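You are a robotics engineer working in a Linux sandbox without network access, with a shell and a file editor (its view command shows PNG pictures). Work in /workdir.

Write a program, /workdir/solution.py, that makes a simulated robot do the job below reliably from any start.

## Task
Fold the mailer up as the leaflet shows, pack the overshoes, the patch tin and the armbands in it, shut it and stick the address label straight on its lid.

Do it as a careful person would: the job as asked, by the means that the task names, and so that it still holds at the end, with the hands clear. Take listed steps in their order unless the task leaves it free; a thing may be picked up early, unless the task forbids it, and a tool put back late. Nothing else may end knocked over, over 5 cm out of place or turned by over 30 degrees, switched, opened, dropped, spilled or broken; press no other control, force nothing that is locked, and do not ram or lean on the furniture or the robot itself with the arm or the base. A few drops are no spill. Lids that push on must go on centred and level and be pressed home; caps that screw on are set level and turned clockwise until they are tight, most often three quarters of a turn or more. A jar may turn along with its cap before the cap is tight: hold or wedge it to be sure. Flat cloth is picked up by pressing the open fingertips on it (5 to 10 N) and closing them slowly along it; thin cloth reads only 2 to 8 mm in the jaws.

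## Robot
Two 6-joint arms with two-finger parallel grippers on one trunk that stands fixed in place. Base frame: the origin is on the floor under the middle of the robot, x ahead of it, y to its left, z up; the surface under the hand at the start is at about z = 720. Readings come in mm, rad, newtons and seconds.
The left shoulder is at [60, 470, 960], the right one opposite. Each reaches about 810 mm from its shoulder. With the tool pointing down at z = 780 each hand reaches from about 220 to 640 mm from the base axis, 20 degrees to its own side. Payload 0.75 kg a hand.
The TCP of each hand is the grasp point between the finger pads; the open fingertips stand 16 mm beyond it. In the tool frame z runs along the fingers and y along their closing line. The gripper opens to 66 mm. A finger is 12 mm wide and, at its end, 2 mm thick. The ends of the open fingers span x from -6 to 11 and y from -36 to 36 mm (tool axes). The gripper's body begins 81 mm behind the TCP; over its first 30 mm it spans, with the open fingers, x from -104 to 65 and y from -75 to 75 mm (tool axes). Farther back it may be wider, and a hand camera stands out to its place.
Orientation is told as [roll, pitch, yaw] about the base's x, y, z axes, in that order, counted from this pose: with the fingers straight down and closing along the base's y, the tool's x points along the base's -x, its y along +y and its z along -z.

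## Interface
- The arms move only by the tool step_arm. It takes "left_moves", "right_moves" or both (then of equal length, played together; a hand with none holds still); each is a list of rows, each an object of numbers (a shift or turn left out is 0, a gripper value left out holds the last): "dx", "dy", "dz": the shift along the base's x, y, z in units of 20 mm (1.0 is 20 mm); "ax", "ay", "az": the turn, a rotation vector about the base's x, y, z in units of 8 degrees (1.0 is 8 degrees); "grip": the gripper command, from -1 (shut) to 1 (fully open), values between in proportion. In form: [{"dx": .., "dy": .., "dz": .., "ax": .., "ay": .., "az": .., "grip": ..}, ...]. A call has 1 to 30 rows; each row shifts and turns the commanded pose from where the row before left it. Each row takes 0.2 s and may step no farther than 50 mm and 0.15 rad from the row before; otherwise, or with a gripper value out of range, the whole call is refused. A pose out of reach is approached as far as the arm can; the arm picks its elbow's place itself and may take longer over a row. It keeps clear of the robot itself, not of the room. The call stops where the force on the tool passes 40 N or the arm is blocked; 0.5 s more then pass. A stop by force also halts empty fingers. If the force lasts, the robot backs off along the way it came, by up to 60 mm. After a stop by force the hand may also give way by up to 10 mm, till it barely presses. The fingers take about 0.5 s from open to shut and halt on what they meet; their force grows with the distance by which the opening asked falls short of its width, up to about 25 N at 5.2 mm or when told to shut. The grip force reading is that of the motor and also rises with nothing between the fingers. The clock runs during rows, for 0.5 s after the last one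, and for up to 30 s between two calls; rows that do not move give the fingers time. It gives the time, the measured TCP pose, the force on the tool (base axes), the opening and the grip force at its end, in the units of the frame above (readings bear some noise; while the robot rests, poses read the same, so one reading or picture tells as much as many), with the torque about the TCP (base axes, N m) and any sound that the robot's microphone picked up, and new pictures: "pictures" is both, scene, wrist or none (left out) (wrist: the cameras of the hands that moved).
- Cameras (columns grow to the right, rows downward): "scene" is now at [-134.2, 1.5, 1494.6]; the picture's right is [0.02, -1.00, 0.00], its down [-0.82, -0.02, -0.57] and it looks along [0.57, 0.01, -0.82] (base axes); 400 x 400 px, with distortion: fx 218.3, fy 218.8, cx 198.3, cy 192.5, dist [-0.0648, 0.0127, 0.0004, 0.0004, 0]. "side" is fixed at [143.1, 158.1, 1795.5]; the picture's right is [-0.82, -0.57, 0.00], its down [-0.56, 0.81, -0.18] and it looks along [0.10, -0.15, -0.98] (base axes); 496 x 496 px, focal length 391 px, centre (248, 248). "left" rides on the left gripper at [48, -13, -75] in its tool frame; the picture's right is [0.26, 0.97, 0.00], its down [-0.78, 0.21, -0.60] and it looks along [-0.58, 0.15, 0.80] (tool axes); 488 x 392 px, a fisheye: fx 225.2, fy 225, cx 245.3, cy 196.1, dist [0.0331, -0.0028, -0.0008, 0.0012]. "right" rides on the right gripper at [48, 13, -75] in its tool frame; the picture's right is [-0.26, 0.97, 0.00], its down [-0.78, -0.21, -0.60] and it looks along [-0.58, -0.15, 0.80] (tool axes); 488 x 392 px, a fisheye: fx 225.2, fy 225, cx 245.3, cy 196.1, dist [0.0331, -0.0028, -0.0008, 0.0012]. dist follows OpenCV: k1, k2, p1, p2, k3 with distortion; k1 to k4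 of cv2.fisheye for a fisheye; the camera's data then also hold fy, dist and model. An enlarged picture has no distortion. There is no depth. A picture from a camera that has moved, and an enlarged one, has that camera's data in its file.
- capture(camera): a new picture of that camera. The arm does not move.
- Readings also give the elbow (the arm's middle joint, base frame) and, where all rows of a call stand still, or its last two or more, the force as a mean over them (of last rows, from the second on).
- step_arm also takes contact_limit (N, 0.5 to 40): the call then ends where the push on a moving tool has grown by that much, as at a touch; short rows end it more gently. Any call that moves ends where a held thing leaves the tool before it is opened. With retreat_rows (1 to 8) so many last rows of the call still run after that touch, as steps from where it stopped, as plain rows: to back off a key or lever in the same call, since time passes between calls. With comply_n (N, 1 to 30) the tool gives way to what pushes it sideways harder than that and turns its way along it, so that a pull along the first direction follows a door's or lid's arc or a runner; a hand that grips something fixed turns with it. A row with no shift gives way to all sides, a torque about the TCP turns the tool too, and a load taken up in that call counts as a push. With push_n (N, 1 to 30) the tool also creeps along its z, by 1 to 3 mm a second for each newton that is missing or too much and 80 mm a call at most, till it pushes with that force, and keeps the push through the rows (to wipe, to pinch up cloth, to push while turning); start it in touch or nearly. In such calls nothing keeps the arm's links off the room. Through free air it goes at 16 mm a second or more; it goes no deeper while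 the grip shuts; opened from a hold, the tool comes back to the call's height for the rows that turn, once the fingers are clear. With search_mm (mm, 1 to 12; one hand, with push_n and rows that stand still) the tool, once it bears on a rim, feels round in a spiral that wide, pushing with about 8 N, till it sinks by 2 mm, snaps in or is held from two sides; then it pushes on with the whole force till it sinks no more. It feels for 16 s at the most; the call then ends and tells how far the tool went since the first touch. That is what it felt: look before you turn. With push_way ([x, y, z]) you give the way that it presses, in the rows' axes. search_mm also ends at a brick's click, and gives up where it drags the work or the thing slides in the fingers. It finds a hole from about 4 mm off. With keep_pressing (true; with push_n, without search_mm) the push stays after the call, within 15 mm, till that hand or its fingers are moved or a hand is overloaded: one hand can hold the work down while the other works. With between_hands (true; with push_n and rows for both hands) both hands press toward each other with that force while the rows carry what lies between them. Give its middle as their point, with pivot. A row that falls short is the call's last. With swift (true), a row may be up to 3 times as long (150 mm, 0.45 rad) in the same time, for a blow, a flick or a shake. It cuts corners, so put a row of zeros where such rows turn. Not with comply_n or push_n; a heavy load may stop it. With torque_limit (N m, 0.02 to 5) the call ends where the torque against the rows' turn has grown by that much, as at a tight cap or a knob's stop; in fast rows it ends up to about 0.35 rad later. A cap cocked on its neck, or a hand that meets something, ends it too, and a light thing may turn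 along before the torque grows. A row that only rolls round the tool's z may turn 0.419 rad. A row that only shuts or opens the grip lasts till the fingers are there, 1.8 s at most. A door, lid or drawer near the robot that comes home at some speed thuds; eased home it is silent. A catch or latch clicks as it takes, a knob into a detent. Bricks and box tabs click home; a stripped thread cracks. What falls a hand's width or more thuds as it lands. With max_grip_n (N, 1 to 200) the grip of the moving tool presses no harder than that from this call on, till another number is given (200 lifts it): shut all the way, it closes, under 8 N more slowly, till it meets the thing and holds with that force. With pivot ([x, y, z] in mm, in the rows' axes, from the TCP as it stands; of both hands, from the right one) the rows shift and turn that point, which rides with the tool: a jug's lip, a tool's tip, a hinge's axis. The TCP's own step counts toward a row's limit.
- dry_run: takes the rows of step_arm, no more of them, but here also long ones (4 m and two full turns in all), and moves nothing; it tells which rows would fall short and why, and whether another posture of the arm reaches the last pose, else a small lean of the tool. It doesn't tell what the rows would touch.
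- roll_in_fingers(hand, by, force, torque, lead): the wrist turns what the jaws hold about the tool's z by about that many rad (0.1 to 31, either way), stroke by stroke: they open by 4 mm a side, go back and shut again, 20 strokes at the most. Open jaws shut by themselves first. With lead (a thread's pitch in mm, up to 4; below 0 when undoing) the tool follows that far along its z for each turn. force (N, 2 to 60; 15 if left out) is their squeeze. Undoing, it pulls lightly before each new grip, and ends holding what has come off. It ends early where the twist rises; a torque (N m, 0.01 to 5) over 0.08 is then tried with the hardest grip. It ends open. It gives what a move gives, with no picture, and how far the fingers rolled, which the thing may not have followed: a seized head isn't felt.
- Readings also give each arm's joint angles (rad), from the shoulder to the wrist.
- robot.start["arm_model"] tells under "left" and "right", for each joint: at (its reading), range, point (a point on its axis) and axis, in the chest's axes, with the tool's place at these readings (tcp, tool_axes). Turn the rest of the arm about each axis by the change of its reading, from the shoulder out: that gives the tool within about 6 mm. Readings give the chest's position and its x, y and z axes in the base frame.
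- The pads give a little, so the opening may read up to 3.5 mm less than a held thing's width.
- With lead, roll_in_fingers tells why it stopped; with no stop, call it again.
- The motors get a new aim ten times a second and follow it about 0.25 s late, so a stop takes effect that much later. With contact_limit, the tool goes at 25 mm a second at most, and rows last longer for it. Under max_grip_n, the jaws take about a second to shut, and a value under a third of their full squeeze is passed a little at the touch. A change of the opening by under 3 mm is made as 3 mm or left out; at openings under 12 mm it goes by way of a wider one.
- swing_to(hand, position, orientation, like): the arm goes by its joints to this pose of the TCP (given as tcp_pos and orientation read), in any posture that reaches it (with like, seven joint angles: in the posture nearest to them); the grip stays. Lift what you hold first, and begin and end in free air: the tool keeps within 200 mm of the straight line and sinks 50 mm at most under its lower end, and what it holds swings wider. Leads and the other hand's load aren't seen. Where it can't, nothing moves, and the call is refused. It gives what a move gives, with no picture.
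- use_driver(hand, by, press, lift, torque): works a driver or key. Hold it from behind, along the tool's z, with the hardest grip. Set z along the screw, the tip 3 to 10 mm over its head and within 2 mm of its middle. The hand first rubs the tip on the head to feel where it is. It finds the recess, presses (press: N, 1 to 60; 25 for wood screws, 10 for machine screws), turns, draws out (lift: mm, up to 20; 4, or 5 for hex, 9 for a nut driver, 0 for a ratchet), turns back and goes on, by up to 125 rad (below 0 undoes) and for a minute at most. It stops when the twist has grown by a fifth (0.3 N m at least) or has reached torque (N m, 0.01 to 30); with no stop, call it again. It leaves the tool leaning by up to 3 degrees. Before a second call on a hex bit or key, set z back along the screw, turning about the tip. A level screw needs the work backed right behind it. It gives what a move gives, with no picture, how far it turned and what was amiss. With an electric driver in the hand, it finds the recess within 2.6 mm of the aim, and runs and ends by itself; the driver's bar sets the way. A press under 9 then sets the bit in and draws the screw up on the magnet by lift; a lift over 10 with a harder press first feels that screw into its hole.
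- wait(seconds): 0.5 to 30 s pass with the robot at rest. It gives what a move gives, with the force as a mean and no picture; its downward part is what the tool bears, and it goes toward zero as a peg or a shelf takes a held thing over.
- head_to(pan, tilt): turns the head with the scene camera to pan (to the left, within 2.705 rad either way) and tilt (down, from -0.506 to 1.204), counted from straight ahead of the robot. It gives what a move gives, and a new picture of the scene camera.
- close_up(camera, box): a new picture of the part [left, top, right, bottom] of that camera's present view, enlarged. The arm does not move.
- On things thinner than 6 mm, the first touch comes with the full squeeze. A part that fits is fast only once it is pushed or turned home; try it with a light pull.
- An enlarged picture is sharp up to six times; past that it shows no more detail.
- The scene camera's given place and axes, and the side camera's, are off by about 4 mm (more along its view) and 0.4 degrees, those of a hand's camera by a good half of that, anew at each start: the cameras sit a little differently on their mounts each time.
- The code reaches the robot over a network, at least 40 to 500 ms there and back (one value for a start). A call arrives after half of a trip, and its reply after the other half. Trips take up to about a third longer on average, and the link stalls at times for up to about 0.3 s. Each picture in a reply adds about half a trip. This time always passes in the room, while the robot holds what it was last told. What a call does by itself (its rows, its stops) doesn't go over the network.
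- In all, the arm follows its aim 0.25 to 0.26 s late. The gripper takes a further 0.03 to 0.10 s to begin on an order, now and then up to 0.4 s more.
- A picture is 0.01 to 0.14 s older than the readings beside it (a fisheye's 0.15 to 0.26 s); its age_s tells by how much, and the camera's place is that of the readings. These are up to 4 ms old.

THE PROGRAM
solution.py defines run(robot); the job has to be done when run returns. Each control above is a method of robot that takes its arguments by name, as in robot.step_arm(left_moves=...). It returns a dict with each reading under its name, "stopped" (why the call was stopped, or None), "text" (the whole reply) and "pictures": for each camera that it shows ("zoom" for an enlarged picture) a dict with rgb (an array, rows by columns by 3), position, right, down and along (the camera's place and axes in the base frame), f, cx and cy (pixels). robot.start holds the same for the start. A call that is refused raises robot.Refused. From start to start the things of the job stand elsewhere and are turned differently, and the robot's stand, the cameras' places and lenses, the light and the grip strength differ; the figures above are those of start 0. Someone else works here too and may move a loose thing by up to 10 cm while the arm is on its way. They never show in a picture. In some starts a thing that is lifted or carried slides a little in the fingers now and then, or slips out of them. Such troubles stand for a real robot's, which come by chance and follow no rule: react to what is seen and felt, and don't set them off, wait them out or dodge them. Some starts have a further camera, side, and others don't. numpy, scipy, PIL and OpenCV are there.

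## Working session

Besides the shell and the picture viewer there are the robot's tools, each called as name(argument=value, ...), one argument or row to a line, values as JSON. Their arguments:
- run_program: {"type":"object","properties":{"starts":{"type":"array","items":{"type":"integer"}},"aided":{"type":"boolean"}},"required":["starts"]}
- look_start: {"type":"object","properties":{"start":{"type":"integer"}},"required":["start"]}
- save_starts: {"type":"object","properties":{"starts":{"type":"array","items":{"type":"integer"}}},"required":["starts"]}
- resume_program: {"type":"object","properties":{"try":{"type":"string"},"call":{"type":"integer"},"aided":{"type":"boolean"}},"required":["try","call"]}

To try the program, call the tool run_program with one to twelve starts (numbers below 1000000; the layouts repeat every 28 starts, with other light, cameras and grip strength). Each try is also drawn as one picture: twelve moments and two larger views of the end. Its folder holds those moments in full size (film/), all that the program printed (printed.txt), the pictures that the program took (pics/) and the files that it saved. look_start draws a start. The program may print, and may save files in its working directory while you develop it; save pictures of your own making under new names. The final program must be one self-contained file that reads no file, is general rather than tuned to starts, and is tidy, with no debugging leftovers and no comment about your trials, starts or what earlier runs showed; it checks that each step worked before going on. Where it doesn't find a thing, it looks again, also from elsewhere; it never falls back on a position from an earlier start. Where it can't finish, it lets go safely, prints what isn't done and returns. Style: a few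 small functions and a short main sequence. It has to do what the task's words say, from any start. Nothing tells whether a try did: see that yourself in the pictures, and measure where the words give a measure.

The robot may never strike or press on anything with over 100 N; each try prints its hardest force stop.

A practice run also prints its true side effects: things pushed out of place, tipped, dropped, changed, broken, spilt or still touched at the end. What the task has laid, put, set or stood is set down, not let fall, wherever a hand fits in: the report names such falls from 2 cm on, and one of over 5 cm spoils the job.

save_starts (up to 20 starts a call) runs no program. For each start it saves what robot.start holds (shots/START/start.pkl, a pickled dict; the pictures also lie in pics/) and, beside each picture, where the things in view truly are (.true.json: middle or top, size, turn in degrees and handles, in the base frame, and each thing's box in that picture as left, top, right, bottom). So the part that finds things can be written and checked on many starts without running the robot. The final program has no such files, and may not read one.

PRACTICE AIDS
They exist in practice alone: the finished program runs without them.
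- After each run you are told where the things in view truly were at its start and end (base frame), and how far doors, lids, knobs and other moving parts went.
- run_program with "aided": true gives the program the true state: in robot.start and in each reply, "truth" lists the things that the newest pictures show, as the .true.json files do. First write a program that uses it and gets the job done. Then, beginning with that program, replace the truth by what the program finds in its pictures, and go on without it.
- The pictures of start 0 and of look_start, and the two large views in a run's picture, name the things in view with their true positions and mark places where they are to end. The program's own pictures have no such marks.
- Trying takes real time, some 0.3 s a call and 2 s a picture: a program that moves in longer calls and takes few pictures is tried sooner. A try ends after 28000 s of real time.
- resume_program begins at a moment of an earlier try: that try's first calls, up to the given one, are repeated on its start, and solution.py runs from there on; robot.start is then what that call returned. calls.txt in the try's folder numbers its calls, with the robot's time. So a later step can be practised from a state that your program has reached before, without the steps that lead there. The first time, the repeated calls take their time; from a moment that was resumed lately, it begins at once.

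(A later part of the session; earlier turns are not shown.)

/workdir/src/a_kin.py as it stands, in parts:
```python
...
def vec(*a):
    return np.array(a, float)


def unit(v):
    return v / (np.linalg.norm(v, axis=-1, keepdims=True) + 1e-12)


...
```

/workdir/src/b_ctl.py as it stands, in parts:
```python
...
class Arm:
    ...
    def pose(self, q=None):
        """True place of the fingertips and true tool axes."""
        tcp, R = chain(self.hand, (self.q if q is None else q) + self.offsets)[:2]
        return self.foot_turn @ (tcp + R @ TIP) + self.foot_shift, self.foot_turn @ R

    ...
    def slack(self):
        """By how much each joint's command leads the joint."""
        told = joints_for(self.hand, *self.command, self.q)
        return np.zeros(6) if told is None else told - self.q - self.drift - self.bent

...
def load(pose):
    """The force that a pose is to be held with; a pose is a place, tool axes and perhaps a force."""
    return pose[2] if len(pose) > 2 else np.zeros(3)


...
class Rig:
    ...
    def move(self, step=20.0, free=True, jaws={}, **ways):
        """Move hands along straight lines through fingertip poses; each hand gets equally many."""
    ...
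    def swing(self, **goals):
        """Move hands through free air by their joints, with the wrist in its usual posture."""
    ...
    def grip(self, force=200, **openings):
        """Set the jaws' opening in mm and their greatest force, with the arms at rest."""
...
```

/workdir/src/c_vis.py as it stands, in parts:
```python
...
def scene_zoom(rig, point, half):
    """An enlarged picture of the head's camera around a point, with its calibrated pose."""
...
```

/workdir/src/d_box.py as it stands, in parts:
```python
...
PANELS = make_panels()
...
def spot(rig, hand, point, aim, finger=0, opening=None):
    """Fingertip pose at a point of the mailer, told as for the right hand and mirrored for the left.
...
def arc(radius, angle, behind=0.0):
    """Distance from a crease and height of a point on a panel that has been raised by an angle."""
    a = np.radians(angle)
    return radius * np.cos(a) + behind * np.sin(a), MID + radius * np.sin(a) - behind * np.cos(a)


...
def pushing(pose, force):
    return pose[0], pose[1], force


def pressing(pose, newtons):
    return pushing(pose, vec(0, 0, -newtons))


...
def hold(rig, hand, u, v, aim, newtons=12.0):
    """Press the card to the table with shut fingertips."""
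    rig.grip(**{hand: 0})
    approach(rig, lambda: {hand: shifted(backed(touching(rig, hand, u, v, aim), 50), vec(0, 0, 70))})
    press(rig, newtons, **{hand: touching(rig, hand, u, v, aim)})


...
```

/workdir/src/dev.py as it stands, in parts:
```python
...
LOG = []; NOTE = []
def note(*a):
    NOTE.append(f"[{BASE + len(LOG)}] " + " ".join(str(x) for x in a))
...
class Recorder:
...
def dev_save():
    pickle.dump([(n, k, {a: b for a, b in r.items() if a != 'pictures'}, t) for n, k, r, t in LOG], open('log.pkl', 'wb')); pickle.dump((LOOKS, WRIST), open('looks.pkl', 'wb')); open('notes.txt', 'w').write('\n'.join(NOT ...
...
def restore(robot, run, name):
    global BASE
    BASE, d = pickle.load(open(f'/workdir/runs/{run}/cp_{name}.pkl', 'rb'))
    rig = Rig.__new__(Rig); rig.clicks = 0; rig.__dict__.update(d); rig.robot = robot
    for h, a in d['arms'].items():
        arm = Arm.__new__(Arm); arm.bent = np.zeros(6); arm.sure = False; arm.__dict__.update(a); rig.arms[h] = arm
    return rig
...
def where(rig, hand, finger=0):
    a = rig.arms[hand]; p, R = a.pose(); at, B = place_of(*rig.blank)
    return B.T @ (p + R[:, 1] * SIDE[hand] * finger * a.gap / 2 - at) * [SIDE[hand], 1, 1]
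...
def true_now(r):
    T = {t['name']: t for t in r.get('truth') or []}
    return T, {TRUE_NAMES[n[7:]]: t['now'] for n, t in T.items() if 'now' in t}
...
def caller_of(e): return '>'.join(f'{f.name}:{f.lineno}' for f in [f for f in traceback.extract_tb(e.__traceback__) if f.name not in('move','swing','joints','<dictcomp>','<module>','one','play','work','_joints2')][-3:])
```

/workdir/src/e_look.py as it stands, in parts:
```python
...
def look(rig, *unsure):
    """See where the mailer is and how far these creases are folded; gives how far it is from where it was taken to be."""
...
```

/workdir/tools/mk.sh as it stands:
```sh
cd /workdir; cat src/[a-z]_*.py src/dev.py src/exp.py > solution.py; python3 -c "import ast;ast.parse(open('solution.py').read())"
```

run_program(
  starts=[10,11,12,13,14,15,16,17],
  aided=true,
)

```text
start 10: the program ran to its end; ended at 183 s after 103 calls; force stops 0; side effects: mailer left dust is still touched; picture: runs/091_start10/film.png
truly, at the start (base frame, mm): mailer middle [272.0, -42.0, 721.0], turned -80.0 degrees; overshoes middle [510.0, 415.0, 737.0], turned 54.0 degrees; mailer inside top [276.0, -41.0, 723.0], turned -80.0 degrees; patch tin middle [465.0, 326.0, 737.0], turned -30.0 degrees; armbands middle [417.0, 263.0, 737.0], turned -25.0 degrees; address label middle [370.0, -368.0, 795.0], turned -74.0 degrees; mailer right back ear middle [375.0, -139.0, 721.0], turned to 0.0 degrees (shut 90.0, open 0.0); mailer right lid wing middle [458.0, -116.0, 721.0], turned to 0.0 degrees (shut 90.0, open 0.0); small order board middle [468.0, 341.0, 724.0], turned -30.0 degrees; mailer back wall middle [357.0, -27.0, 721.0], turned to -0.0 degrees (shut 90.0, open 0.0); mailer right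 outer wall middle [294.0, -165.0, 721.0], turned to -0.0 degrees (shut 90.0, open 0.0); mailer lid middle [439.0, -12.0, 721.0], turned to -0.0 degrees (shut 90.0, open 0.0); mailer right wall top middle [300.0, -199.0, 721.0], turned to 0.0 degrees (shut 90.0, open 0.0); mailer right inner wall middle [306.0, -233.0, 721.0], turned to 0.0 degrees (shut 90.0, open 0.0); mailer tuck flap middle [518.0, 2.0, 721.0], turned to -0.0 degrees (shut 90.0, open 0.0); mailer left lid wing middle [421.0, 91.0, 721.0], turned to 0.0 degrees (shut 90.0, open 0.0)
truly, at the end (base frame, mm): mailer middle [271.0, -31.0, 722.0], turned -90.0 degrees; overshoes middle [510.0, 415.0, 737.0], turned 54.0 degrees; mailer inside top [275.0, -31.0, 723.0], turned -90.0 degrees; patch tin middle [465.0, 326.0, 737.0], turned -30.0 degrees; armbands middle [417.0, 263.0, 737.0], turned -25.0 degrees; address label middle [370.0, -368.0, 795.0], turned -74.0 degrees; mailer left lid wing middle [440.0, 74.0, 728.0], turned to 17.4 degrees (shut 90.0, open 0.0); mailer front wall middle [185.0, -31.0, 722.0], turned to 0.0 degrees (shut 90.0, open 0.0); mailer left back ear middle [355.0, 83.0, 722.0], turned to 0.1 degrees (shut 90.0, open 0.0); mailer back wall middle [356.0, -30.0, 722.0], turned to -0.0 degrees (shut 90.0, open 0.0); mailer lid middle [440.0, -30.0, 722.0], turned to 0.0 degrees (shut 90.0, open 0.0); mailer right outer wall middle [271.0, -156.0, 722.0], turned to 0.0 degrees (shut 90.0, open 0.0); mailer tuck flap middle [520.0, -30.0, 722.0], turned to 0.1 degrees (shut 90.0, open 0.0); mailer right front ear middle [186.0, -144.0, 722.0], turned to 0.0 degrees (shut 90.0, open 0.0); mailer right back ear middle [355.0, -144.0, 722.0], turned to 0.1 degrees (shut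 90.0, open 0.0); mailer right wall top middle [271.0, -190.0, 722.0], turned to 0.0 degrees (shut 90.0, open 0.0)
truly, parts that move: mailer right back ear turns from 90 (shut) to 0 (open) degrees: 0 at the start, -0.1 to 0.1 on the way, 0.1 at the end; mailer right lid wing turns from 90 (shut) to 0 (open) degrees: 0 at the start, 0 to 0.1 on the way, 0.1 at the end; mailer back wall turns from 90 (shut) to 0 (open) degrees: -0 at the start, -0 to -0 on the way, -0 at the end; mailer right outer wall turns from 90 (shut) to 0 (open) degrees: -0 at the start, -0 to -0 on the way, 0 at the end; mailer lid turns from 90 (shut) to 0 (open) degrees: -0 at the start, -0 to -0 on the way, 0 at the end; mailer right wall top turns from 90 (shut) to 0 (open) degrees: 0 at the start, 0 to 0 on the way, 0 at the end; mailer right inner wall turns from 90 (shut) to 0 (open) degrees: 0 at the start, 0 to 0 on the way, -0 at the end; mailer tuck flap turns from 90 (shut) to 0 (open) degrees: -0 at the start, -0 to 0.1 on the way, 0.1 at the end
raise_back_wall:1170>hold:749>press:731 Trouble('the arm was stopped: out of reach')

start 11: the program ran to its end; ended at 1149 s after 667 calls; force stops 0; side effects: none; picture: runs/091_start11/film.png
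truly, at the start (base frame, mm): mailer middle [282.0, 44.0, 721.0], turned -62.0 degrees; overshoes middle [368.0, 354.0, 737.0], turned -172.0 degrees; mailer inside top [286.0, 46.0, 723.0], turned -62.0 degrees; patch tin middle [464.0, 383.0, 737.0], turned 104.0 degrees; armbands middle [543.0, 391.0, 737.0], turned 109.0 degrees; address label middle [412.0, -313.0, 795.0], turned -61.0 degrees; small order board middle [451.0, 374.0, 724.0], turned 104.0 degrees; mailer right outer wall middle [341.0, -66.0, 721.0], turned to -0.0 degrees (shut 90.0, open 0.0); mailer right back ear middle [410.0, -17.0, 721.0], turned to 0.0 degrees (shut 90.0, open 0.0); mailer right wall top middle [357.0, -97.0, 721.0], turned to 0.0 degrees (shut 90.0, open 0.0); mailer back wall middle [358.0, 84.0, 721.0], turned to -0.0 degrees (shut 90.0, open 0.0); mailer right inner wall middle [373.0, -127.0, 721.0], turned to 0.0 degrees (shut 90.0, open 0.0); mailer right front ear middle [261.0, -96.0, 721.0], turned to -0.0 degrees (shut 90.0, open 0.0); mailer right lid wing middle [481.0, 31.0, 721.0], turned to 0.0 degrees (shut 90.0, open 0.0); mailer front wall middle [207.0, 4.0, 721.0], turned to 0.0 degrees (shut 90.0, open 0.0); mailer left lid wing middle [383.0, 217.0, 721.0], turned to 0.0 degrees (shut 90.0, open 0.0)
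truly, at the end (base frame, mm): mailer middle [397.0, 9.0, 721.0], turned -90.0 degrees; overshoes middle [400.0, -17.0, 731.0], turned -1.0 degrees; mailer inside top [401.0, 9.0, 723.0], turned -90.0 degrees; patch tin middle [403.0, -15.0, 748.0], turned 74.0 degrees; armbands middle [396.0, 45.0, 731.0], turned 0.0 degrees; address label middle [399.0, -14.0, 784.0], turned -91.0 degrees; label feeder middle [450.0, -293.0, 757.0], turned -61.0 degrees; mailer left wall top middle [398.0, 99.0, 785.0], turned to 81.9 degrees (shut 90.0, open 0.0); mailer right wall top middle [397.0, -81.0, 785.0], turned to 82.7 degrees (shut 90.0, open 0.0); small order board middle [451.0, 374.0, 724.0], turned 104.0 degrees; mailer left outer wall middle [398.0, 103.0, 753.0], turned to 89.6 degrees (shut 90.0, open 0.0); mailer right outer wall middle [397.0, -84.0, 753.0], turned to 89.6 degrees (shut 90.0, open 0.0); mailer right front ear middle [366.0, -81.0, 752.0], turned to 89.5 degrees (shut 90.0, open 0.0); mailer left lid wing middle [399.0, 92.0, 759.0], turned to 89.1 degrees (shut 90.0, open 0.0); mailer left inner wall middle [398.0, 96.0, 754.0], turned to 97.4 degrees (shut 90.0, open 0.0); mailer right lid wing middle [398.0, -72.0, 759.0], turned to 90.6 degrees (shut 90.0, open 0.0)
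truly, parts that move: mailer right outer wall turns from 90 (shut) to 0 (open) degrees: -0 at the start, -0 to 90.5 on the way, 89.6 at the end; mailer right back ear turns from 90 (shut) to 0 (open) degrees: 0 at the start, -7.3 to 152 on the way, 89.5 at the end; mailer right wall top turns from 90 (shut) to 0 (open) degrees: 0 at the start, 0 to 99.4 on the way, 82.7 at the end; mailer back wall turns from 90 (shut) to 0 (open) degrees: -0 at the start, -0 to 144.6 on the way, 91.1 at the end; mailer right inner wall turns from 90 (shut) to 0 (open) degrees: 0 at the start, -0.1 to 101.2 on the way, 96.6 at the end; mailer right front ear turns from 90 (shut) to 0 (open) degrees: -0 at the start, -0 to 161.9 on the way, 89.5 at the end; mailer right lid wing turns from 90 (shut) to 0 (open) degrees: 0 at the start, 0 to 155.2 on the way, 90.6 at the end; mailer front wall turns from 90 (shut) to 0 (open) degrees: 0 at the start, 0 to 89.8 on the way, 89.3 at the end
DONE

start 12: the program ran to its end; ended at 164 s after 99 calls; force stops 0; side effects: mailer lid is still touched; picture: runs/091_start12/film.png
truly, at the start (base frame, mm): mailer middle [267.0, 29.0, 721.0], turned -75.0 degrees; overshoes middle [443.0, 344.0, 737.0], turned -104.0 degrees; mailer inside top [271.0, 30.0, 723.0], turned -75.0 degrees; patch tin middle [451.0, 443.0, 737.0], turned 172.0 degrees; armbands middle [472.0, 519.0, 737.0], turned 177.0 degrees; address label middle [346.0, -250.0, 795.0], turned -82.0 degrees; mailer right back ear middle [378.0, -60.0, 721.0], turned to 0.0 degrees (shut 90.0, open 0.0); mailer back wall middle [350.0, 51.0, 721.0], turned to -0.0 degrees (shut 90.0, open 0.0); mailer right outer wall middle [300.0, -92.0, 721.0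], turned to -0.0 degrees (shut 90.0, open 0.0); mailer right lid wing middle [458.0, -29.0, 721.0], turned to 0.0 degrees (shut 90.0, open 0.0); mailer right wall top middle [309.0, -126.0, 721.0], turned to 0.0 degrees (shut 90.0, open 0.0); mailer lid middle [431.0, 72.0, 721.0], turned to -0.0 degrees (shut 90.0, open 0.0); mailer right inner wall middle [318.0, -159.0, 721.0], turned to 0.0 degrees (shut 90.0, open 0.0); mailer right front ear middle [216.0, -103.0, 721.0], turned to -0.0 degrees (shut 90.0, open 0.0); small order board middle [454.0, 428.0, 724.0], turned 172.0 degrees; mailer front wall middle [185.0, 7.0, 721.0], turned to 0.0 degrees (shut 90.0, open 0.0)
truly, at the end (base frame, mm): mailer middle [296.0, 57.0, 722.0], turned -87.0 degrees; overshoes middle [443.0, 344.0, 737.0], turned -104.0 degrees; mailer inside top [300.0, 57.0, 723.0], turned -87.0 degrees; patch tin middle [451.0, 443.0, 737.0], turned 172.0 degrees; armbands middle [472.0, 519.0, 737.0], turned 177.0 degrees; address label middle [346.0, -250.0, 795.0], turned -82.0 degrees; mailer lid middle [465.0, 67.0, 721.0], turned to 0.0 degrees (shut 90.0, open 0.0); mailer right lid wing middle [471.0, -38.0, 722.0], turned to 0.2 degrees (shut 90.0, open 0.0); mailer left lid wing middle [460.0, 171.0, 725.0], turned to 7.6 degrees (shut 90.0, open 0.0); mailer tuck flap middle [545.0, 71.0, 721.0], turned to 0.1 degrees (shut 90.0, open 0.0); mailer back wall middle [382.0, 62.0, 721.0], turned to -0.0 degrees (shut 90.0, open 0.0); mailer right back ear middle [386.0, -52.0, 722.0], turned to 0.2 degrees (shut 90.0, open 0.0); mailer left back ear middle [374.0, 175.0, 722.0], turned to 0.2 degrees (shut 90.0, open 0.0); mailer left outer wall middle [289.0, 182.0, 722.0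], turned to -0.0 degrees (shut 90.0, open 0.0); mailer left wall top middle [287.0, 217.0, 722.0], turned to -0.0 degrees (shut 90.0, open 0.0); mailer right outer wall middle [303.0, -68.0, 722.0], turned to 0.0 degrees (shut 90.0, open 0.0)
truly, parts that move: mailer right back ear turns from 90 (shut) to 0 (open) degrees: 0 at the start, 0 to 0.2 on the way, 0.2 at the end; mailer back wall turns from 90 (shut) to 0 (open) degrees: -0 at the start, -0 to -0 on the way, -0 at the end; mailer right outer wall turns from 90 (shut) to 0 (open) degrees: -0 at the start, -0 to -0 on the way, 0 at the end; mailer right lid wing turns from 90 (shut) to 0 (open) degrees: 0 at the start, 0 to 0.2 on the way, 0.2 at the end; mailer right wall top turns from 90 (shut) to 0 (open) degrees: 0 at the start, 0 to 1.1 on the way, 1.1 at the end; mailer lid turns from 90 (shut) to 0 (open) degrees: -0 at the start, -0 to -0 on the way, 0 at the end; mailer right inner wall turns from 90 (shut) to 0 (open) degrees: 0 at the start, 0 to 0.1 on the way, 0.1 at the end; mailer right front ear turns from 90 (shut) to 0 (open) degrees: -0 at the start, -0 to -0 on the way, 0 at the end
run:2004>raise_back_wall:1163>pry:841 Trouble('the left wing does not come up')

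start 13: the program ran to its end; ended at 1250 s after 653 calls; force stops 0; side effects: none; picture: runs/091_start13/film.png
truly, at the start (base frame, mm): mailer middle [285.0, 41.0, 721.0], turned -93.0 degrees; overshoes middle [239.0, 368.0, 737.0], turned 164.0 degrees; mailer inside top [289.0, 41.0, 723.0], turned -93.0 degrees; patch tin middle [339.0, 357.0, 737.0], turned 80.0 degrees; armbands middle [414.0, 334.0, 737.0], turned 85.0 degrees; address label middle [380.0, -321.0, 795.0], turned -60.0 degrees; mailer back wall middle [371.0, 37.0, 721.0], turned to -0.0 degrees (shut 90.0, open 0.0); mailer front wall middle [200.0, 46.0, 721.0], turned to 0.0 degrees (shut 90.0, open 0.0); mailer right outer wall middle [279.0, -84.0, 721.0], turned to -0.0 degrees (shut 90.0, open 0.0); mailer right back ear middle [364.0, -77.0, 721.0], turned to 0.0 degrees (shut 90.0, open 0.0); mailer right front ear middle [196.0, -68.0, 721.0], turned to -0.0 degrees (shut 90.0, open 0.0); mailer right wall top middle [277.0, -118.0, 721.0], turned to 0.0 degrees (shut 90.0, open 0.0); mailer left outer wall middle [292.0, 166.0, 721.0], turned to -0.0 degrees (shut 90.0, open 0.0); mailer left back ear middle [375.0, 151.0, 721.0], turned to 0.0 degrees (shut 90.0, open 0.0); mailer left front ear middle [207.0, 159.0, 721.0], turned to -0.0 degrees (shut 90.0, open 0.0); mailer right inner wall middle [275.0, -153.0, 721.0], turned to 0.0 degrees (shut 90.0, open 0.0)
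truly, at the end (base frame, mm): mailer middle [388.0, 9.0, 721.0], turned -92.0 degrees; overshoes middle [391.0, -17.0, 731.0], turned -3.0 degrees; mailer inside top [392.0, 9.0, 723.0], turned -92.0 degrees; patch tin middle [391.0, -22.0, 748.0], turned 16.0 degrees; armbands middle [393.0, 38.0, 731.0], turned -3.0 degrees; address label middle [390.0, -14.0, 784.0], turned -93.0 degrees; label feeder middle [418.0, -299.0, 757.0], turned -59.0 degrees; small order board middle [323.0, 354.0, 724.0], turned 80.0 degrees; mailer left wall top middle [391.0, 99.0, 785.0], turned to 80.6 degrees (shut 90.0, open 0.0); mailer right wall top middle [385.0, -81.0, 785.0], turned to 82.6 degrees (shut 90.0, open 0.0); mailer left outer wall middle [391.0, 102.0, 753.0], turned to 89.6 degrees (shut 90.0, open 0.0); mailer left front ear middle [360.0, 100.0, 752.0], turned to 89.5 degrees (shut 90.0, open 0.0); mailer right outer wall middle [385.0, -84.0, 753.0], turned to 89.6 degrees (shut 90.0, open 0.0); mailer left lid wing middle [392.0, 91.0, 759.0], turned to 89.1 degrees (shut 90.0, open 0.0); mailer right front ear middle [354.0, -80.0, 752.0], turned to 89.5 degrees (shut 90.0, open 0.0); mailer left inner wall middle [391.0, 95.0, 755.0], turned to 98.7 degrees (shut 90.0, open 0.0)
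truly, parts that move: mailer back wall turns from 90 (shut) to 0 (open) degrees: -0 at the start, -0 to 144.7 on the way, 91.1 at the end; mailer front wall turns from 90 (shut) to 0 (open) degrees: 0 at the start, 0 to 91 on the way, 89.3 at the end; mailer right outer wall turns from 90 (shut) to 0 (open) degrees: -0 at the start, -0 to 91 on the way, 89.6 at the end; mailer right back ear turns from 90 (shut) to 0 (open) degrees: 0 at the start, -7.2 to 148.7 on the way, 89.5 at the end; mailer right front ear turns from 90 (shut) to 0 (open) degrees: -0 at the start, -0.5 to 162.6 on the way, 89.5 at the end; mailer right wall top turns from 90 (shut) to 0 (open) degrees: 0 at the start, -0.1 to 99.3 on the way, 82.6 at the end; mailer left outer wall turns from 90 (shut) to 0 (open) degrees: -0 at the start, -0 to 93.7 on the way, 89.6 at the end; mailer left back ear turns from 90 (shut) to 0 (open) degrees: 0 at the start, -19.1 to 155.3 on the way, 89.5 at the end
DONE

start 14: the program ran to its end; ended at 1139 s after 670 calls; force stops 0; side effects: none; picture: runs/091_start14/film.png
truly, at the start (base frame, mm): mailer middle [302.0, 36.0, 721.0], turned -95.0 degrees; overshoes middle [413.0, 337.0, 737.0], turned -113.0 degrees; mailer inside top [306.0, 36.0, 723.0], turned -95.0 degrees; patch tin middle [437.0, 434.0, 737.0], turned 163.0 degrees; armbands middle [469.0, 506.0, 737.0], turned 168.0 degrees; address label middle [339.0, -334.0, 795.0], turned -117.0 degrees; mailer left inner wall middle [317.0, 230.0, 721.0], turned to 0.0 degrees (shut 90.0, open 0.0); mailer left wall top middle [315.0, 196.0, 721.0], turned to 0.0 degrees (shut 90.0, open 0.0); small order board middle [437.0, 418.0, 724.0], turned 163.0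 degrees; mailer right back ear middle [376.0, -84.0, 721.0], turned to 0.0 degrees (shut 90.0, open 0.0); mailer left outer wall middle [312.0, 161.0, 721.0], turned to -0.0 degrees (shut 90.0, open 0.0); mailer back wall middle [387.0, 29.0, 721.0], turned to -0.0 degrees (shut 90.0, open 0.0); mailer right outer wall middle [292.0, -88.0, 721.0], turned to -0.0 degrees (shut 90.0, open 0.0); mailer left back ear middle [395.0, 143.0, 721.0], turned to 0.0 degrees (shut 90.0, open 0.0); mailer right wall top middle [289.0, -123.0, 721.0], turned to 0.0 degrees (shut 90.0, open 0.0); mailer right lid wing middle [462.0, -82.0, 721.0], turned to 0.0 degrees (shut 90.0, open 0.0)
truly, at the end (base frame, mm): mailer middle [389.0, 11.0, 721.0], turned -91.0 degrees; overshoes middle [394.0, -15.0, 731.0], turned 177.0 degrees; mailer inside top [393.0, 11.0, 723.0], turned -91.0 degrees; patch tin middle [396.0, -16.0, 748.0], turned 101.0 degrees; armbands middle [393.0, 46.0, 731.0], turned -1.0 degrees; address label middle [391.0, -11.0, 784.0], turned -92.0 degrees; label feeder middle [378.0, -353.0, 757.0], turned -117.0 degrees; mailer left wall top middle [391.0, 101.0, 785.0], turned to 83.0 degrees (shut 90.0, open 0.0); mailer right wall top middle [387.0, -79.0, 785.0], turned to 81.2 degrees (shut 90.0, open 0.0); mailer left outer wall middle [391.0, 105.0, 753.0], turned to 89.6 degrees (shut 90.0, open 0.0); mailer left front ear middle [361.0, 102.0, 752.0], turned to 89.5 degrees (shut 90.0, open 0.0); mailer left inner wall middle [391.0, 97.0, 754.0], turned to 96.3 degrees (shut 90.0, open 0.0); mailer left lid wing middle [392.0, 93.0, 759.0], turned to 90.6 degrees (shut 90.0, open 0.0); mailer right outer wall middle [387.0, -82.0, 753.0], turned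 to 89.6 degrees (shut 90.0, open 0.0); mailer right front ear middle [357.0, -78.0, 752.0], turned to 89.5 degrees (shut 90.0, open 0.0); mailer left back ear middle [421.0, 100.0, 751.0], turned to 89.5 degrees (shut 90.0, open 0.0)
truly, parts that move: mailer left inner wall turns from 90 (shut) to 0 (open) degrees: 0 at the start, 0 to 101.1 on the way, 96.3 at the end; mailer left wall top turns from 90 (shut) to 0 (open) degrees: 0 at the start, 0 to 94 on the way, 83 at the end; mailer right back ear turns from 90 (shut) to 0 (open) degrees: 0 at the start, -5.8 to 151.5 on the way, 89.5 at the end; mailer left outer wall turns from 90 (shut) to 0 (open) degrees: -0 at the start, -0 to 94 on the way, 89.6 at the end; mailer back wall turns from 90 (shut) to 0 (open) degrees: -0 at the start, -0 to 144.2 on the way, 91.1 at the end; mailer right outer wall turns from 90 (shut) to 0 (open) degrees: -0 at the start, -0 to 90.6 on the way, 89.6 at the end; mailer left back ear turns from 90 (shut) to 0 (open) degrees: 0 at the start, -17.8 to 151.4 on the way, 89.5 at the end; mailer right wall top turns from 90 (shut) to 0 (open) degrees: 0 at the start, 0 to 99.3 on the way, 81.2 at the end
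DONE

start 15: the program ran to its end; ended at 181 s after 99 calls; force stops 0; side effects: mailer lid is still touched; picture: runs/091_start15/film.png
truly, at the start (base frame, mm): mailer middle [268.0, -32.0, 721.0], turned -112.0 degrees; overshoes middle [333.0, 418.0, 737.0], turned 141.0 degrees; mailer inside top [272.0, -33.0, 723.0], turned -112.0 degrees; patch tin middle [420.0, 368.0, 737.0], turned 57.0 degrees; armbands middle [480.0, 317.0, 737.0], turned 62.0 degrees; address label middle [322.0, -405.0, 795.0], turned -121.0 degrees; small order board middle [404.0, 372.0, 724.0], turned 57.0 degrees; mailer back wall middle [347.0, -63.0, 721.0], turned to -0.0 degrees (shut 90.0, open 0.0); mailer left back ear middle [388.0, 43.0, 721.0], turned to 0.0 degrees (shut 90.0, open 0.0); mailer lid middle [425.0, -94.0, 721.0], turned to -0.0 degrees (shut 90.0, open 0.0); mailer left lid wing middle [464.0, 4.0, 721.0], turned to 0.0 degrees (shut 90.0, open 0.0); mailer left outer wall middle [314.0, 85.0, 721.0], turned to -0.0 degrees (shut 90.0, open 0.0); mailer left wall top middle [327.0, 117.0, 721.0], turned to 0.0 degrees (shut 90.0, open 0.0); mailer right back ear middle [304.0, -168.0, 721.0], turned to 0.0 degrees (shut 90.0, open 0.0); mailer front wall middle [189.0, 0.0, 721.0], turned to 0.0 degrees (shut 90.0, open 0.0); mailer right lid wing middle [387.0, -192.0, 721.0], turned to 0.0 degrees (shut 90.0, open 0.0)
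truly, at the end (base frame, mm): mailer middle [273.0, -1.0, 722.0], turned -92.0 degrees; overshoes middle [333.0, 418.0, 737.0], turned 141.0 degrees; mailer inside top [277.0, -1.0, 723.0], turned -92.0 degrees; patch tin middle [420.0, 368.0, 737.0], turned 57.0 degrees; armbands middle [480.0, 317.0, 737.0], turned 62.0 degrees; address label middle [322.0, -405.0, 795.0], turned -121.0 degrees; mailer lid middle [442.0, -7.0, 721.0], turned to 0.0 degrees (shut 90.0, open 0.0); mailer right lid wing middle [439.0, -112.0, 722.0], turned to 0.2 degrees (shut 90.0, open 0.0); mailer left lid wing middle [446.0, 98.0, 722.0], turned to 0.2 degrees (shut 90.0, open 0.0); mailer tuck flap middle [522.0, -10.0, 722.0], turned to 0.1 degrees (shut 90.0, open 0.0); mailer back wall middle [358.0, -4.0, 721.0], turned to -0.0 degrees (shut 90.0, open 0.0); mailer left back ear middle [361.0, 109.0, 722.0], turned to 0.2 degrees (shut 90.0, open 0.0); mailer right back ear middle [353.0, -118.0, 722.0], turned to 0.2 degrees (shut 90.0, open 0.0); mailer left outer wall middle [277.0, 124.0, 722.0], turned to -0.0 degrees (shut 90.0, open 0.0); mailer left wall top middle [278.0, 158.0, 722.0], turned to 0.6 degrees (shut 90.0, open 0.0); mailer right outer wall middle [268.0, -126.0, 722.0], turned to 0.0 degrees (shut 90.0, open 0.0)
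truly, parts that move: mailer back wall turns from 90 (shut) to 0 (open) degrees: -0 at the start, -0 to -0 on the way, -0 at the end; mailer left back ear turns from 90 (shut) to 0 (open) degrees: 0 at the start, 0 to 0.3 on the way, 0.2 at the end; mailer lid turns from 90 (shut) to 0 (open) degrees: -0 at the start, -0 to -0 on the way, 0 at the end; mailer left lid wing turns from 90 (shut) to 0 (open) degrees: 0 at the start, 0 to 7.8 on the way, 0.2 at the end; mailer left outer wall turns from 90 (shut) to 0 (open) degrees: -0 at the start, -0 to -0 on the way, -0 at the end; mailer left wall top turns from 90 (shut) to 0 (open) degrees: 0 at the start, 0 to 0.6 on the way, 0.6 at the end; mailer right back ear turns from 90 (shut) to 0 (open) degrees: 0 at the start, 0 to 0.2 on the way, 0.2 at the end; mailer front wall turns from 90 (shut) to 0 (open) degrees: 0 at the start, 0 to 0 on the way, 0 at the end
run:2004>raise_back_wall:1163>pry:841 Trouble('the left wing does not come up')

start 16: the program ran to its end; ended at 1315 s after 658 calls; force stops 0; side effects: none; picture: runs/091_start16/film.png
truly, at the start (base frame, mm): mailer middle [269.0, -24.0, 721.0], turned -122.0 degrees; overshoes middle [357.0, 317.0, 737.0], turned -155.0 degrees; mailer inside top [273.0, -26.0, 723.0], turned -122.0 degrees; patch tin middle [440.0, 373.0, 737.0], turned 121.0 degrees; armbands middle [512.0, 404.0, 737.0], turned 126.0 degrees; address label middle [359.0, -361.0, 795.0], turned -84.0 degrees; mailer back wall middle [342.0, -69.0, 721.0], turned to -0.0 degrees (shut 90.0, open 0.0); small order board middle [430.0, 361.0, 724.0], turned 121.0 degrees; mailer left back ear middle [401.0, 28.0, 721.0], turned to 0.0 degrees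 (shut 90.0, open 0.0); mailer lid middle [413.0, -114.0, 721.0], turned to -0.0 degrees (shut 90.0, open 0.0); mailer left lid wing middle [469.0, -25.0, 721.0], turned to 0.0 degrees (shut 90.0, open 0.0); mailer left outer wall middle [336.0, 82.0, 721.0], turned to -0.0 degrees (shut 90.0, open 0.0); mailer right back ear middle [280.0, -165.0, 721.0], turned to 0.0 degrees (shut 90.0, open 0.0); mailer left wall top middle [354.0, 112.0, 721.0], turned to 0.0 degrees (shut 90.0, open 0.0); mailer right lid wing middle [357.0, -203.0, 721.0], turned to 0.0 degrees (shut 90.0, open 0.0); mailer front wall middle [197.0, 21.0, 721.0], turned to 0.0 degrees (shut 90.0, open 0.0)
truly, at the end (base frame, mm): mailer middle [382.0, 5.0, 721.0], turned -87.0 degrees; overshoes middle [387.0, -22.0, 731.0], turned 2.0 degrees; mailer inside top [386.0, 5.0, 723.0], turned -87.0 degrees; patch tin middle [391.0, -25.0, 748.0], turned 89.0 degrees; armbands middle [384.0, 39.0, 731.0], turned 2.0 degrees; address label middle [386.0, -18.0, 784.0], turned -88.0 degrees; label feeder middle [402.0, -356.0, 757.0], turned -84.0 degrees; mailer right wall top middle [387.0, -85.0, 785.0], turned to 82.2 degrees (shut 90.0, open 0.0); mailer left wall top middle [378.0, 95.0, 785.0], turned to 84.3 degrees (shut 90.0, open 0.0); mailer right outer wall middle [387.0, -88.0, 753.0], turned to 89.6 degrees (shut 90.0, open 0.0); small order board middle [430.0, 361.0, 724.0], turned 121.0 degrees; mailer left outer wall middle [378.0, 99.0, 753.0], turned to 89.6 degrees (shut 90.0, open 0.0); mailer left front ear middle [348.0, 94.0, 752.0], turned to 89.5 degrees (shut 90.0, open 0.0); mailer right inner wall middle [386.0, -81.0, 754.0], turned to 97.1 degrees (shut 90.0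, open 0.0); mailer right lid wing middle [387.0, -76.0, 759.0], turned to 92.8 degrees (shut 90.0, open 0.0); mailer left inner wall middle [378.0, 91.0, 754.0], turned to 95.0 degrees (shut 90.0, open 0.0)
truly, parts that move: mailer back wall turns from 90 (shut) to 0 (open) degrees: -0 at the start, -0 to 144.8 on the way, 91.1 at the end; mailer left back ear turns from 90 (shut) to 0 (open) degrees: 0 at the start, -19.8 to 152.1 on the way, 89.5 at the end; mailer lid turns from 90 (shut) to 0 (open) degrees: -0 at the start, -3.3 to 91.5 on the way, 91.5 at the end; mailer left lid wing turns from 90 (shut) to 0 (open) degrees: 0 at the start, -18.9 to 156.3 on the way, 91.6 at the end; mailer left outer wall turns from 90 (shut) to 0 (open) degrees: -0 at the start, -0 to 91.1 on the way, 89.6 at the end; mailer right back ear turns from 90 (shut) to 0 (open) degrees: 0 at the start, -8 to 151.5 on the way, 89.5 at the end; mailer left wall top turns from 90 (shut) to 0 (open) degrees: 0 at the start, 0 to 99 on the way, 84.3 at the end; mailer right lid wing turns from 90 (shut) to 0 (open) degrees: 0 at the start, 0 to 158.1 on the way, 92.8 at the end
DONE

start 17: the program ran to its end; ended at 190 s after 100 calls; force stops 0; side effects: mailer lid is still touched; picture: runs/091_start17/film.png
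truly, at the start (base frame, mm): mailer middle [283.0, 107.0, 721.0], turned -68.0 degrees; overshoes middle [519.0, 462.0, 737.0], turned -37.0 degrees; mailer inside top [287.0, 108.0, 723.0], turned -68.0 degrees; patch tin middle [431.0, 510.0, 737.0], turned -121.0 degrees; armbands middle [369.0, 560.0, 737.0], turned -116.0 degrees; address label middle [376.0, -264.0, 795.0], turned -73.0 degrees; mailer right outer wall middle [330.0, -9.0, 721.0], turned to -0.0 degrees (shut 90.0, open 0.0); mailer right front ear middle [248.0, -30.0, 721.0], turned to -0.0 degrees (shut 90.0, open 0.0); mailer right wall top middle [343.0, -42.0, 721.0], turned to 0.0 degrees (shut 90.0, open 0.0); mailer front wall middle [204.0, 75.0, 721.0], turned to 0.0 degrees (shut 90.0, open 0.0); mailer right back ear middle [404.0, 33.0, 721.0], turned to 0.0 degrees (shut 90.0, open 0.0); mailer right inner wall middle [356.0, -73.0, 721.0], turned to 0.0 degrees (shut 90.0, open 0.0); mailer back wall middle [363.0, 139.0, 721.0], turned to -0.0 degrees (shut 90.0, open 0.0); small order board middle [446.0, 507.0, 724.0], turned -121.0 degrees; mailer right lid wing middle [480.0, 72.0, 721.0], turned to 0.0 degrees (shut 90.0, open 0.0); mailer left front ear middle [163.0, 181.0, 721.0], turned to -0.0 degrees (shut 90.0, open 0.0)
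truly, at the end (base frame, mm): mailer middle [292.0, 43.0, 722.0], turned -86.0 degrees; overshoes middle [519.0, 462.0, 737.0], turned -37.0 degrees; mailer inside top [296.0, 43.0, 723.0], turned -86.0 degrees; patch tin middle [431.0, 510.0, 737.0], turned -121.0 degrees; armbands middle [369.0, 560.0, 737.0], turned -116.0 degrees; address label middle [376.0, -264.0, 795.0], turned -73.0 degrees; mailer lid middle [461.0, 53.0, 721.0], turned to 0.0 degrees (shut 90.0, open 0.0); mailer right lid wing middle [468.0, -52.0, 722.0], turned to 0.3 degrees (shut 90.0, open 0.0); mailer left lid wing middle [455.0, 158.0, 722.0], turned to 0.3 degrees (shut 90.0, open 0.0); mailer tuck flap middle [541.0, 58.0, 722.0], turned to 0.1 degrees (shut 90.0, open 0.0); mailer back wall middle [378.0, 48.0, 721.0], turned to -0.0 degrees (shut 90.0, open 0.0); mailer left back ear middle [369.0, 161.0, 722.0], turned to 0.2 degrees (shut 90.0, open 0.0); mailer right back ear middle [383.0, -66.0, 722.0], turned to 0.4 degrees (shut 90.0, open 0.0); mailer left outer wall middle [284.0, 167.0, 722.0], turned to -0.0 degrees (shut 90.0, open 0.0); mailer left wall top middle [282.0, 202.0, 722.0], turned to 0.0 degrees (shut 90.0, open 0.0); mailer right outer wall middle [300.0, -82.0, 722.0], turned to 0.0 degrees (shut 90.0, open 0.0)
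truly, parts that move: mailer right outer wall turns from 90 (shut) to 0 (open) degrees: -0 at the start, -0.1 to -0 on the way, 0 at the end; mailer right front ear turns from 90 (shut) to 0 (open) degrees: -0 at the start, -0 to -0 on the way, 0 at the end; mailer right wall top turns from 90 (shut) to 0 (open) degrees: 0 at the start, 0 to 0.9 on the way, 0.9 at the end; mailer front wall turns from 90 (shut) to 0 (open) degrees: 0 at the start, 0 to 0 on the way, 0 at the end; mailer right back ear turns from 90 (shut) to 0 (open) degrees: 0 at the start, 0 to 0.4 on the way, 0.4 at the end; mailer right inner wall turns from 90 (shut) to 0 (open) degrees: 0 at the start, 0 to 0 on the way, 0 at the end; mailer back wall turns from 90 (shut) to 0 (open) degrees: -0 at the start, -0 to -0 on the way, -0 at the end; mailer right lid wing turns from 90 (shut) to 0 (open) degrees: 0 at the start, 0 to 0.3 on the way, 0.3 at the end
run:2004>raise_back_wall:1163>pry:841 Trouble('the left wing does not come up')
```

```bash
cd /workdir; for s in 10 12 15 17 11 13 14 16; do sh tools/last.sh 'CLEAR|Trace|File|^  |calib|label|search' 091_start$s | awk '/CHECKPOINT straight/{f=1} f{print} /\] up /{exit}' | cut -c1-170 | grep -v -E 'SEE (approach|raise_back)'; echo; done; python3 - <<'E'
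import pickle
L=pickle.load(open('/workdir/runs/091_start10/log.pkl','rb'))
print(L[-1][2]['text'][:900])
E
```

```text
[63] CHECKPOINT straight | 
[74] push [133.4 181.8 1. ] 1.2 50.8
[76] pried [114.6 175.1 33.6] [-2.3 2.5 -6.8] 60.2 |  | 
[79] SEE pry [272. -23. -89.] moved [-0. -0. -0.] err [-0. 1. 0.] doubt 39 left wing:0/0.3
[81] push [134. 180.3 0.7] 1.2 52.3
[83] pried [114.6 174. 34.3] [-1.5 2.6 -7.6] 60.2 |  | 
[86] SEE pry [272. -23. -89.] moved [-0. -0. -0.] err [-0. 0. 0.] doubt 40 left wing:1/0.6
[88] push [133.6 180.3 0.7] 1.3 52.3
[90] pried [122.8 179.2 33.9] [-3.2 8.6 -6.1] 60.9 | Lliwi=39 | Lliwi=15
[93] SEE pry [272. -23. -89.] moved [-0. -0. -0.] err [-0. 0. 0.] doubt 44 left wing:15/15.0 | Lliwi=17 @271,-30,722,-90
[103] TEXT ['right hand out of reach, approached as far as the arm can: row 5 (row 5: th']
<run_path>.Trouble: the arm was stopped: out of reach


[63] CHECKPOINT straight | 
[73] push [133.8 179.2 -0.5] 1.1 52.3
[75] pried [114. 174.1 33.8] [-2.1 1.5 -8.5] 60.3 |  | 
[78] SEE pry [297. 55. -87.] moved [-0. -0. -0.] err [-0. 0. 0.] doubt 45 left wing:-1/0.0
[80] push [133.8 180. -0.3] 1.3 52.3
[82] pried [112. 174.1 36.8] [-2.3 1.9 -7.8] 60.3 |  | 
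[85] SEE pry [297. 54. -87.] moved [0. -1. 0.] err [-0. 1. 0.] doubt 46 left wing:-1/0.0
[87] push [133.4 181.1 0.5] 1.3 52.3
[89] pried [111.3 175.7 36.1] [-2.2 1.3 -8.4] 60.3 |  | 
[92] SEE pry [297. 54. -87.] moved [0. -0. -0.] err [-0. 0. 0.] doubt 46 left wing:-1/0.0
[94] push [133.6 179.6 -0.4] 1.5 52.3
[96] pried [110.1 172.3 35.4] [-1.7 1.2 -7.9] 60.3 | Lliwi=8 | 
[99] SEE pry [297. 54. -87.] moved [0. -0. -0.] err [-0. 0. 0.] doubt 47 left wing:7/7.6
<run_path>.Trouble: the left wing does not come up


[63] CHECKPOINT straight | 
[73] push [134.3 180.9 0.8] 1.7 52.3
[75] pried [114.9 175.5 33.4] [-2.5 3.3 -7.6] 60.0 |  | 
[78] SEE pry [276. -2. -92.] moved [0. -1. -0.] err [0. -0. -1.] doubt 34 left wing:-0/0.4
[80] push [134.8 180.1 0.1] 1.4 52.3
[82] pried [114.3 172.5 35.9] [-2.5 2.8 -7.9] 60.0 |  | 
[85] SEE pry [276. -2. -92.] moved [-0. -1. 0.] err [-0. -1. -0.] doubt 34 left wing:-1/0.0
[87] push [134.6 181.5 0.2] 1.9 52.3
[89] pried [111.2 173.5 34.3] [-2.3 3. -8.1] 60.0 | @272,-1,722,-92 | 
[92] SEE pry [276. -3. -92.] moved [-0. -1. 0.] err [1. -1. -0.] doubt 35 left wing:-1/0.1
[94] push [134.3 180.7 0.1] 2.4 52.3
[96] pried [108.8 171.2 35.6] [-2.2 2.6 -7.1] 60.0 |  | 
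[99] SEE pry [276. -4. -92.] moved [0. -0. -0.] err [0. -1. -0.] doubt 37 left wing:-1/0.2
<run_path>.Trouble: the left wing does not come up


[64] CHECKPOINT straight | 
[74] push [133.7 182.3 0.2] 1.3 52.3
[76] pried [113.6 178. 35.6] [-1.1 1.8 -8.4] 60.1 |  | 
[79] SEE pry [291. 45. -86.] moved [-0. -1. -0.] err [-1. 0. -0.] doubt 40 left wing:-0/0.0
[81] push [134.3 181.6 -0. ] 1.3 52.3
[83] pried [114.2 176. 35.9] [-1. 1.5 -8.5] 60.1 | @292,43,722,-86 | 
[86] SEE pry [291. 44. -86.] moved [-0. -0. 0.] err [-1. 1. -0.] doubt 40 left wing:-0/0.0
[88] push [134.6 181.8 -0.1] 1.5 52.3
[90] pried [112.6 174.9 35.6] [-1.4 1.9 -8.5] 60.1 |  | 
[93] SEE pry [291. 44. -86.] moved [0. -0. 0.] err [-0. 0. -0.] doubt 41 left wing:-0/0.0
[95] push [134.3 179.8 0.3] 1.5 52.3
[97] pried [112.6 174.8 35.5] [-1.6 1.1 -8.9] 60.1 |  | 
[100] SEE pry [291. 44. -86.] moved [0. -0. -0.] err [-0. 0. -0.] doubt 46 left wing:-0/0.3
<run_path>.Trouble: the left wing does not come up


[63] CHECKPOINT straight | 
[73] push [133.5 181.2 0.4] 1.1 52.3
[75] pried [114.7 175.7 37.6] [-6.2 6.7 -5. ] 60.5 |  | 
[78] SEE pry [292. -24. -88.] moved [-0. -0. -0.] err [1. -0. -0.] doubt 43 left wing:-0/0.0
[80] push [133.7 180. 0.6] 1.1 52.3
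[82] pried [112.9 174.4 37.3] [-5.9 6.8 -5.3] 60.5 |  | 
[85] SEE pry [292. -25. -88.] moved [-0. -1. 0.] err [1. 0. -0.] doubt 43 left wing:-1/0.2
[87] push [133.6 180.9 0.6] 1.5 52.3
[89] pried [111.9 173.7 35.7] [-4. 4.6 -6. ] 60.5 |  | 
[92] SEE pry [292. -25. -88.] moved [0. -0. -0.] err [1. 0. -0.] doubt 43 left wing:0/0.9
[94] push [133.1 180.8 0.8] 1.8 52.3
[96] pried [115.3 176.4 34.8] [-1.3 5.5 -5.2] 60.7 | Lliwi=49 | Lliwi=21
[99] SEE pry [293. -25. -88.] moved [0. -0. -0.] err [1. 0. -0.] doubt 48 left wing:20/20.7 | @290,-29,722,-89
[115] up [106. 83.2 115.6] [10.8 -5.8 -12.4] 2.0 | Lliwi=-20 bawa=76 li=4 @288,-29,722,-88 | bawa=51 li=2 @294,-32,723,-88 tilt 2

[64] CHECKPOINT straight | 
[77] push [133.4 180.9 0.5] 1.3 47.8
[79] pried [125.3 180.3 28.2] [-3.4 11.2 -4.2] 61.5 | Lliwi=32 | Lliwi=11
[82] SEE pry [296. 4. -90.] moved [-0. -0. -0.] err [-0. 0. -0.] doubt 41 left wing:11/11.1
[86] push [129.7 179.5 1.6] 1.1 49.3
[88] pried [114.6 174. 27.5] [0.9 1.3 -10. ] 60.3 | Lliwi=47 | Lliwi=21
[91] SEE pry [296. 4. -90.] moved [-0. -0. 0.] err [-0. 0. -0.] doubt 44 left wing:21/20.7 | @290,-3,722,-91
[107] up [108.5 82.1 114.4] [10.8 -4.1 -12.7] 1.9 | Lliwi=-20 bawa=76 li=4 @288,-1,722,-89 | bawa=51 li=2 @295,-5,724,-90 tilt 2

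[64] CHECKPOINT straight | 
[76] push [132.7 179.6 -0. ] 1.2 49.3
[78] pried [123.2 178.8 30.1] [-4.2 10.1 -5.8] 61.4 | Lliwi=34 @302,2,722,-91 | Lliwi=11
[81] SEE pry [299. 6. -91.] moved [-0. -2. -0.] err [-0. 0. 0.] doubt 42 left wing:11/11.4
[83] push [129.9 178.4 3.5] 1.2 52.3
[85] pried [115.3 173.1 30.7] [-2.5 2.6 -9.3] 60.5 | Lliwi=48 | Lliwi=21
[88] SEE pry [300. 6. -92.] moved [1. 1. -0.] err [1. -0. -0.] doubt 41 left wing:20/20.6 | @297,-2,722,-93
[104] up [105.8 82. 115.9] [10.3 -6.1 -13.5] 1.9 | Lliwi=-19 bawa=78 li=3 | bawa=51 @303,-4,724,-91 tilt 2

[64] CHECKPOINT straight | 
[74] push [134.1 181.3 0.9] 1.8 52.3
[76] pried [112.6 172.9 32.6] [-11.2 9.9 -1.8] 59.8 |  | 
[79] SEE pry [291. -19. -95.] moved [-0. -1. -0.] err [-1. -1. 0.] doubt 43 left wing:-0/0.0
[81] push [134.3 180.2 -0.3] 1.6 52.3
[83] pried [124.6 179.7 31. ] [-7.7 15.8 -0.1] 61.2 | Lliwi=35 @286,-20,722,-95 | Lliwi=13
[86] SEE pry [291. -20. -95.] moved [-0. -1. 0.] err [-0. -0. 0.] doubt 44 left wing:12/13.4 | Lliwi=17 @280,-24,722,-96
[102] up [103.8 83.4 116.3] [10.3 -7.2 -10.8] 2.0 | Lliwi=-19 bawa=77 li=4 | bawa=51 li=2 @285,-26,723,-95 tilt 2

time_s: 183.0
left_tcp_pos: [454.9, 77.6, 758.3]
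left_orientation: [0.885, 0.037, -3.113]
left_force: [-5.2, 3.3, 3.4]
left_ft_torque: [-0.09, 0.07, -0.04]
left_opening: 60.2
left_finger_force: 0.0
left_joint angles: [0.553, 0.838, 0.0, 1.614, 1.478, 0.691, 2.478]
left_elbow: [284.0, 332.2, 1116.0]
right_tcp_pos: [265.7, -45.8, 776.1]
right_orientation: [0.202, -0.016, -1.508]
right_force: [2.2, 5.4, 4.3]
right_ft_torque: [-0.31, 0.09, -0.07]
right_opening: 0.0
right_finger_force: 25.1
right_joint angles: [1.199, 0.639, 0.0, 1.634, -0.264, 0.815, 2.882]
right_elbow: [142.0, -259.1, 1164.9]
right hand out of reach, approached as far as the arm can: row 5 (row 5: the arm would meet the robot's body; short by 10.0 mm and 0.0 rad)
right joints allow a turn about the tool's z of: [0.0, 0.0]
chest position: [0.1, 0.0, 960.1]
chest axes: [[1.0, 0.0, 0.0], [0.0, 1.0, 0.0], [0.0, 0.0, 1.0]]
head Exception ignored on flushing sys.stdout:
BrokenPipeError: [Errno 32] Broken pipe
```

```bash
cd /workdir; for s in 11 13 14 16; do sh tools/last.sh 'CLEAR|Trace|File|^  |calib|label|search' 091_start$s | awk '/CHECKPOINT back/{f=1} f{print} /pinched/{exit}' | cut -c1-150 | grep -E 'push|pried'; echo; done
cat > src/exp.py <<'E'
def run(robot):
    robot=Recorder(robot)
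    try:
        rig=restore(robot,'091_start17','straight')
        rig.grip(left=60)
        rig.swing(left=spot(rig, "left", (145, 180, 70), (90, 12, 0), -1))
        hold(rig, "right", 30, 180, (70, 33, 70), 14)
        look(rig)
        name='left wing'; v=180
        crease, edge = PANELS[name][3][0][0], min(u for u, _ in PANELS[name][3])
        arm = rig.arms["left"]
        def at(d, z): return spot(rig, "left", (d - crease, v, z), (90, 12, 0), -1)
        for force in (7.5,7.5):
            radius = crease - edge
            push = force * unit((rig.arms["right"].pose()[0] - at(radius, 0)[0]) * [1, 1, 0])
            rig.move(left=[at(radius + 7, 30), at(radius + 7, 6)])
            unloaded, start = arm.gap, at(radius - 1, 0)
            rig.move(step=3, free=False, left=[pressing(at(radius + 7, 0), 1.2), pressing(start, 1.2), pushing(start, push - [0, 0, 1.2]), pushing(start, push)])
            for angle in (0,1,2,3,4,5,6,7,8,10,12,14,17):
                rig.move(step=2, free=False, left=pushing(at(*arc(radius, angle, 1.5)), push))
                scene_zoom(rig,vec(*rig.blank[:2],770),260); A=true_now(LOG[-1][2])[1]
                note(angle, where(rig,'left',-1), 'gap',round(arm.gap-unloaded,1), 'wing',A.get('left wing'), 'q', np.degrees(arm.q).round(2).tolist(), 'slack',np.degrees(arm.slack()).round(1))
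            rig.move(step=8, left=[at(*arc(radius + 10, angle)) for angle in (25,)] + [at(radius + 25, 50)])
            if A.get('left wing',0)>5: break
    except Exception as e: print(caller_of(e), repr(e)[:150]); note(traceback.format_exc())
    finally: dev_save()
E
sh tools/mk.sh
```

```text
[166] push [138.1 -79.5 0.3] 1.1 48.30000000000001
[168] pried [120.8 -79.4 39.1] [-1. 3.2 -7.7] 59.8 | Lfrea=20 | 

[158] push [137.5 -78.5 0.3] 1.5 48.30000000000001
[160] pried [119.2 -80.3 36.1] [0.6 1.2 -11.3] 60.0 | Lfrea=53 | Lfrea=23

[155] push [138. -79.7 -0.4] 1.3 48.30000000000001
[157] pried [121.8 -81.3 36.2] [-1.6 2. -9.7] 59.8 | Lfrea=5 | 
[164] push [136.6 -80. -0.5] 1.6 45.30000000000001
[166] pried [119.3 -81.1 35. ] [-0.3 3.5 -9.8] 60.1 | Lfrea=52 | Lfrea=22

[153] push [137. -80.3 0.3] 1.8 48.30000000000001
[155] pried [120. -82. 34.1] [-1. 4.9 -8.8] 60.3 | Lfrea=51 | Lfrea=22
Exception ignored on flushing sys.stdout:
BrokenPipeError: [Errno 32] Broken pipe
```

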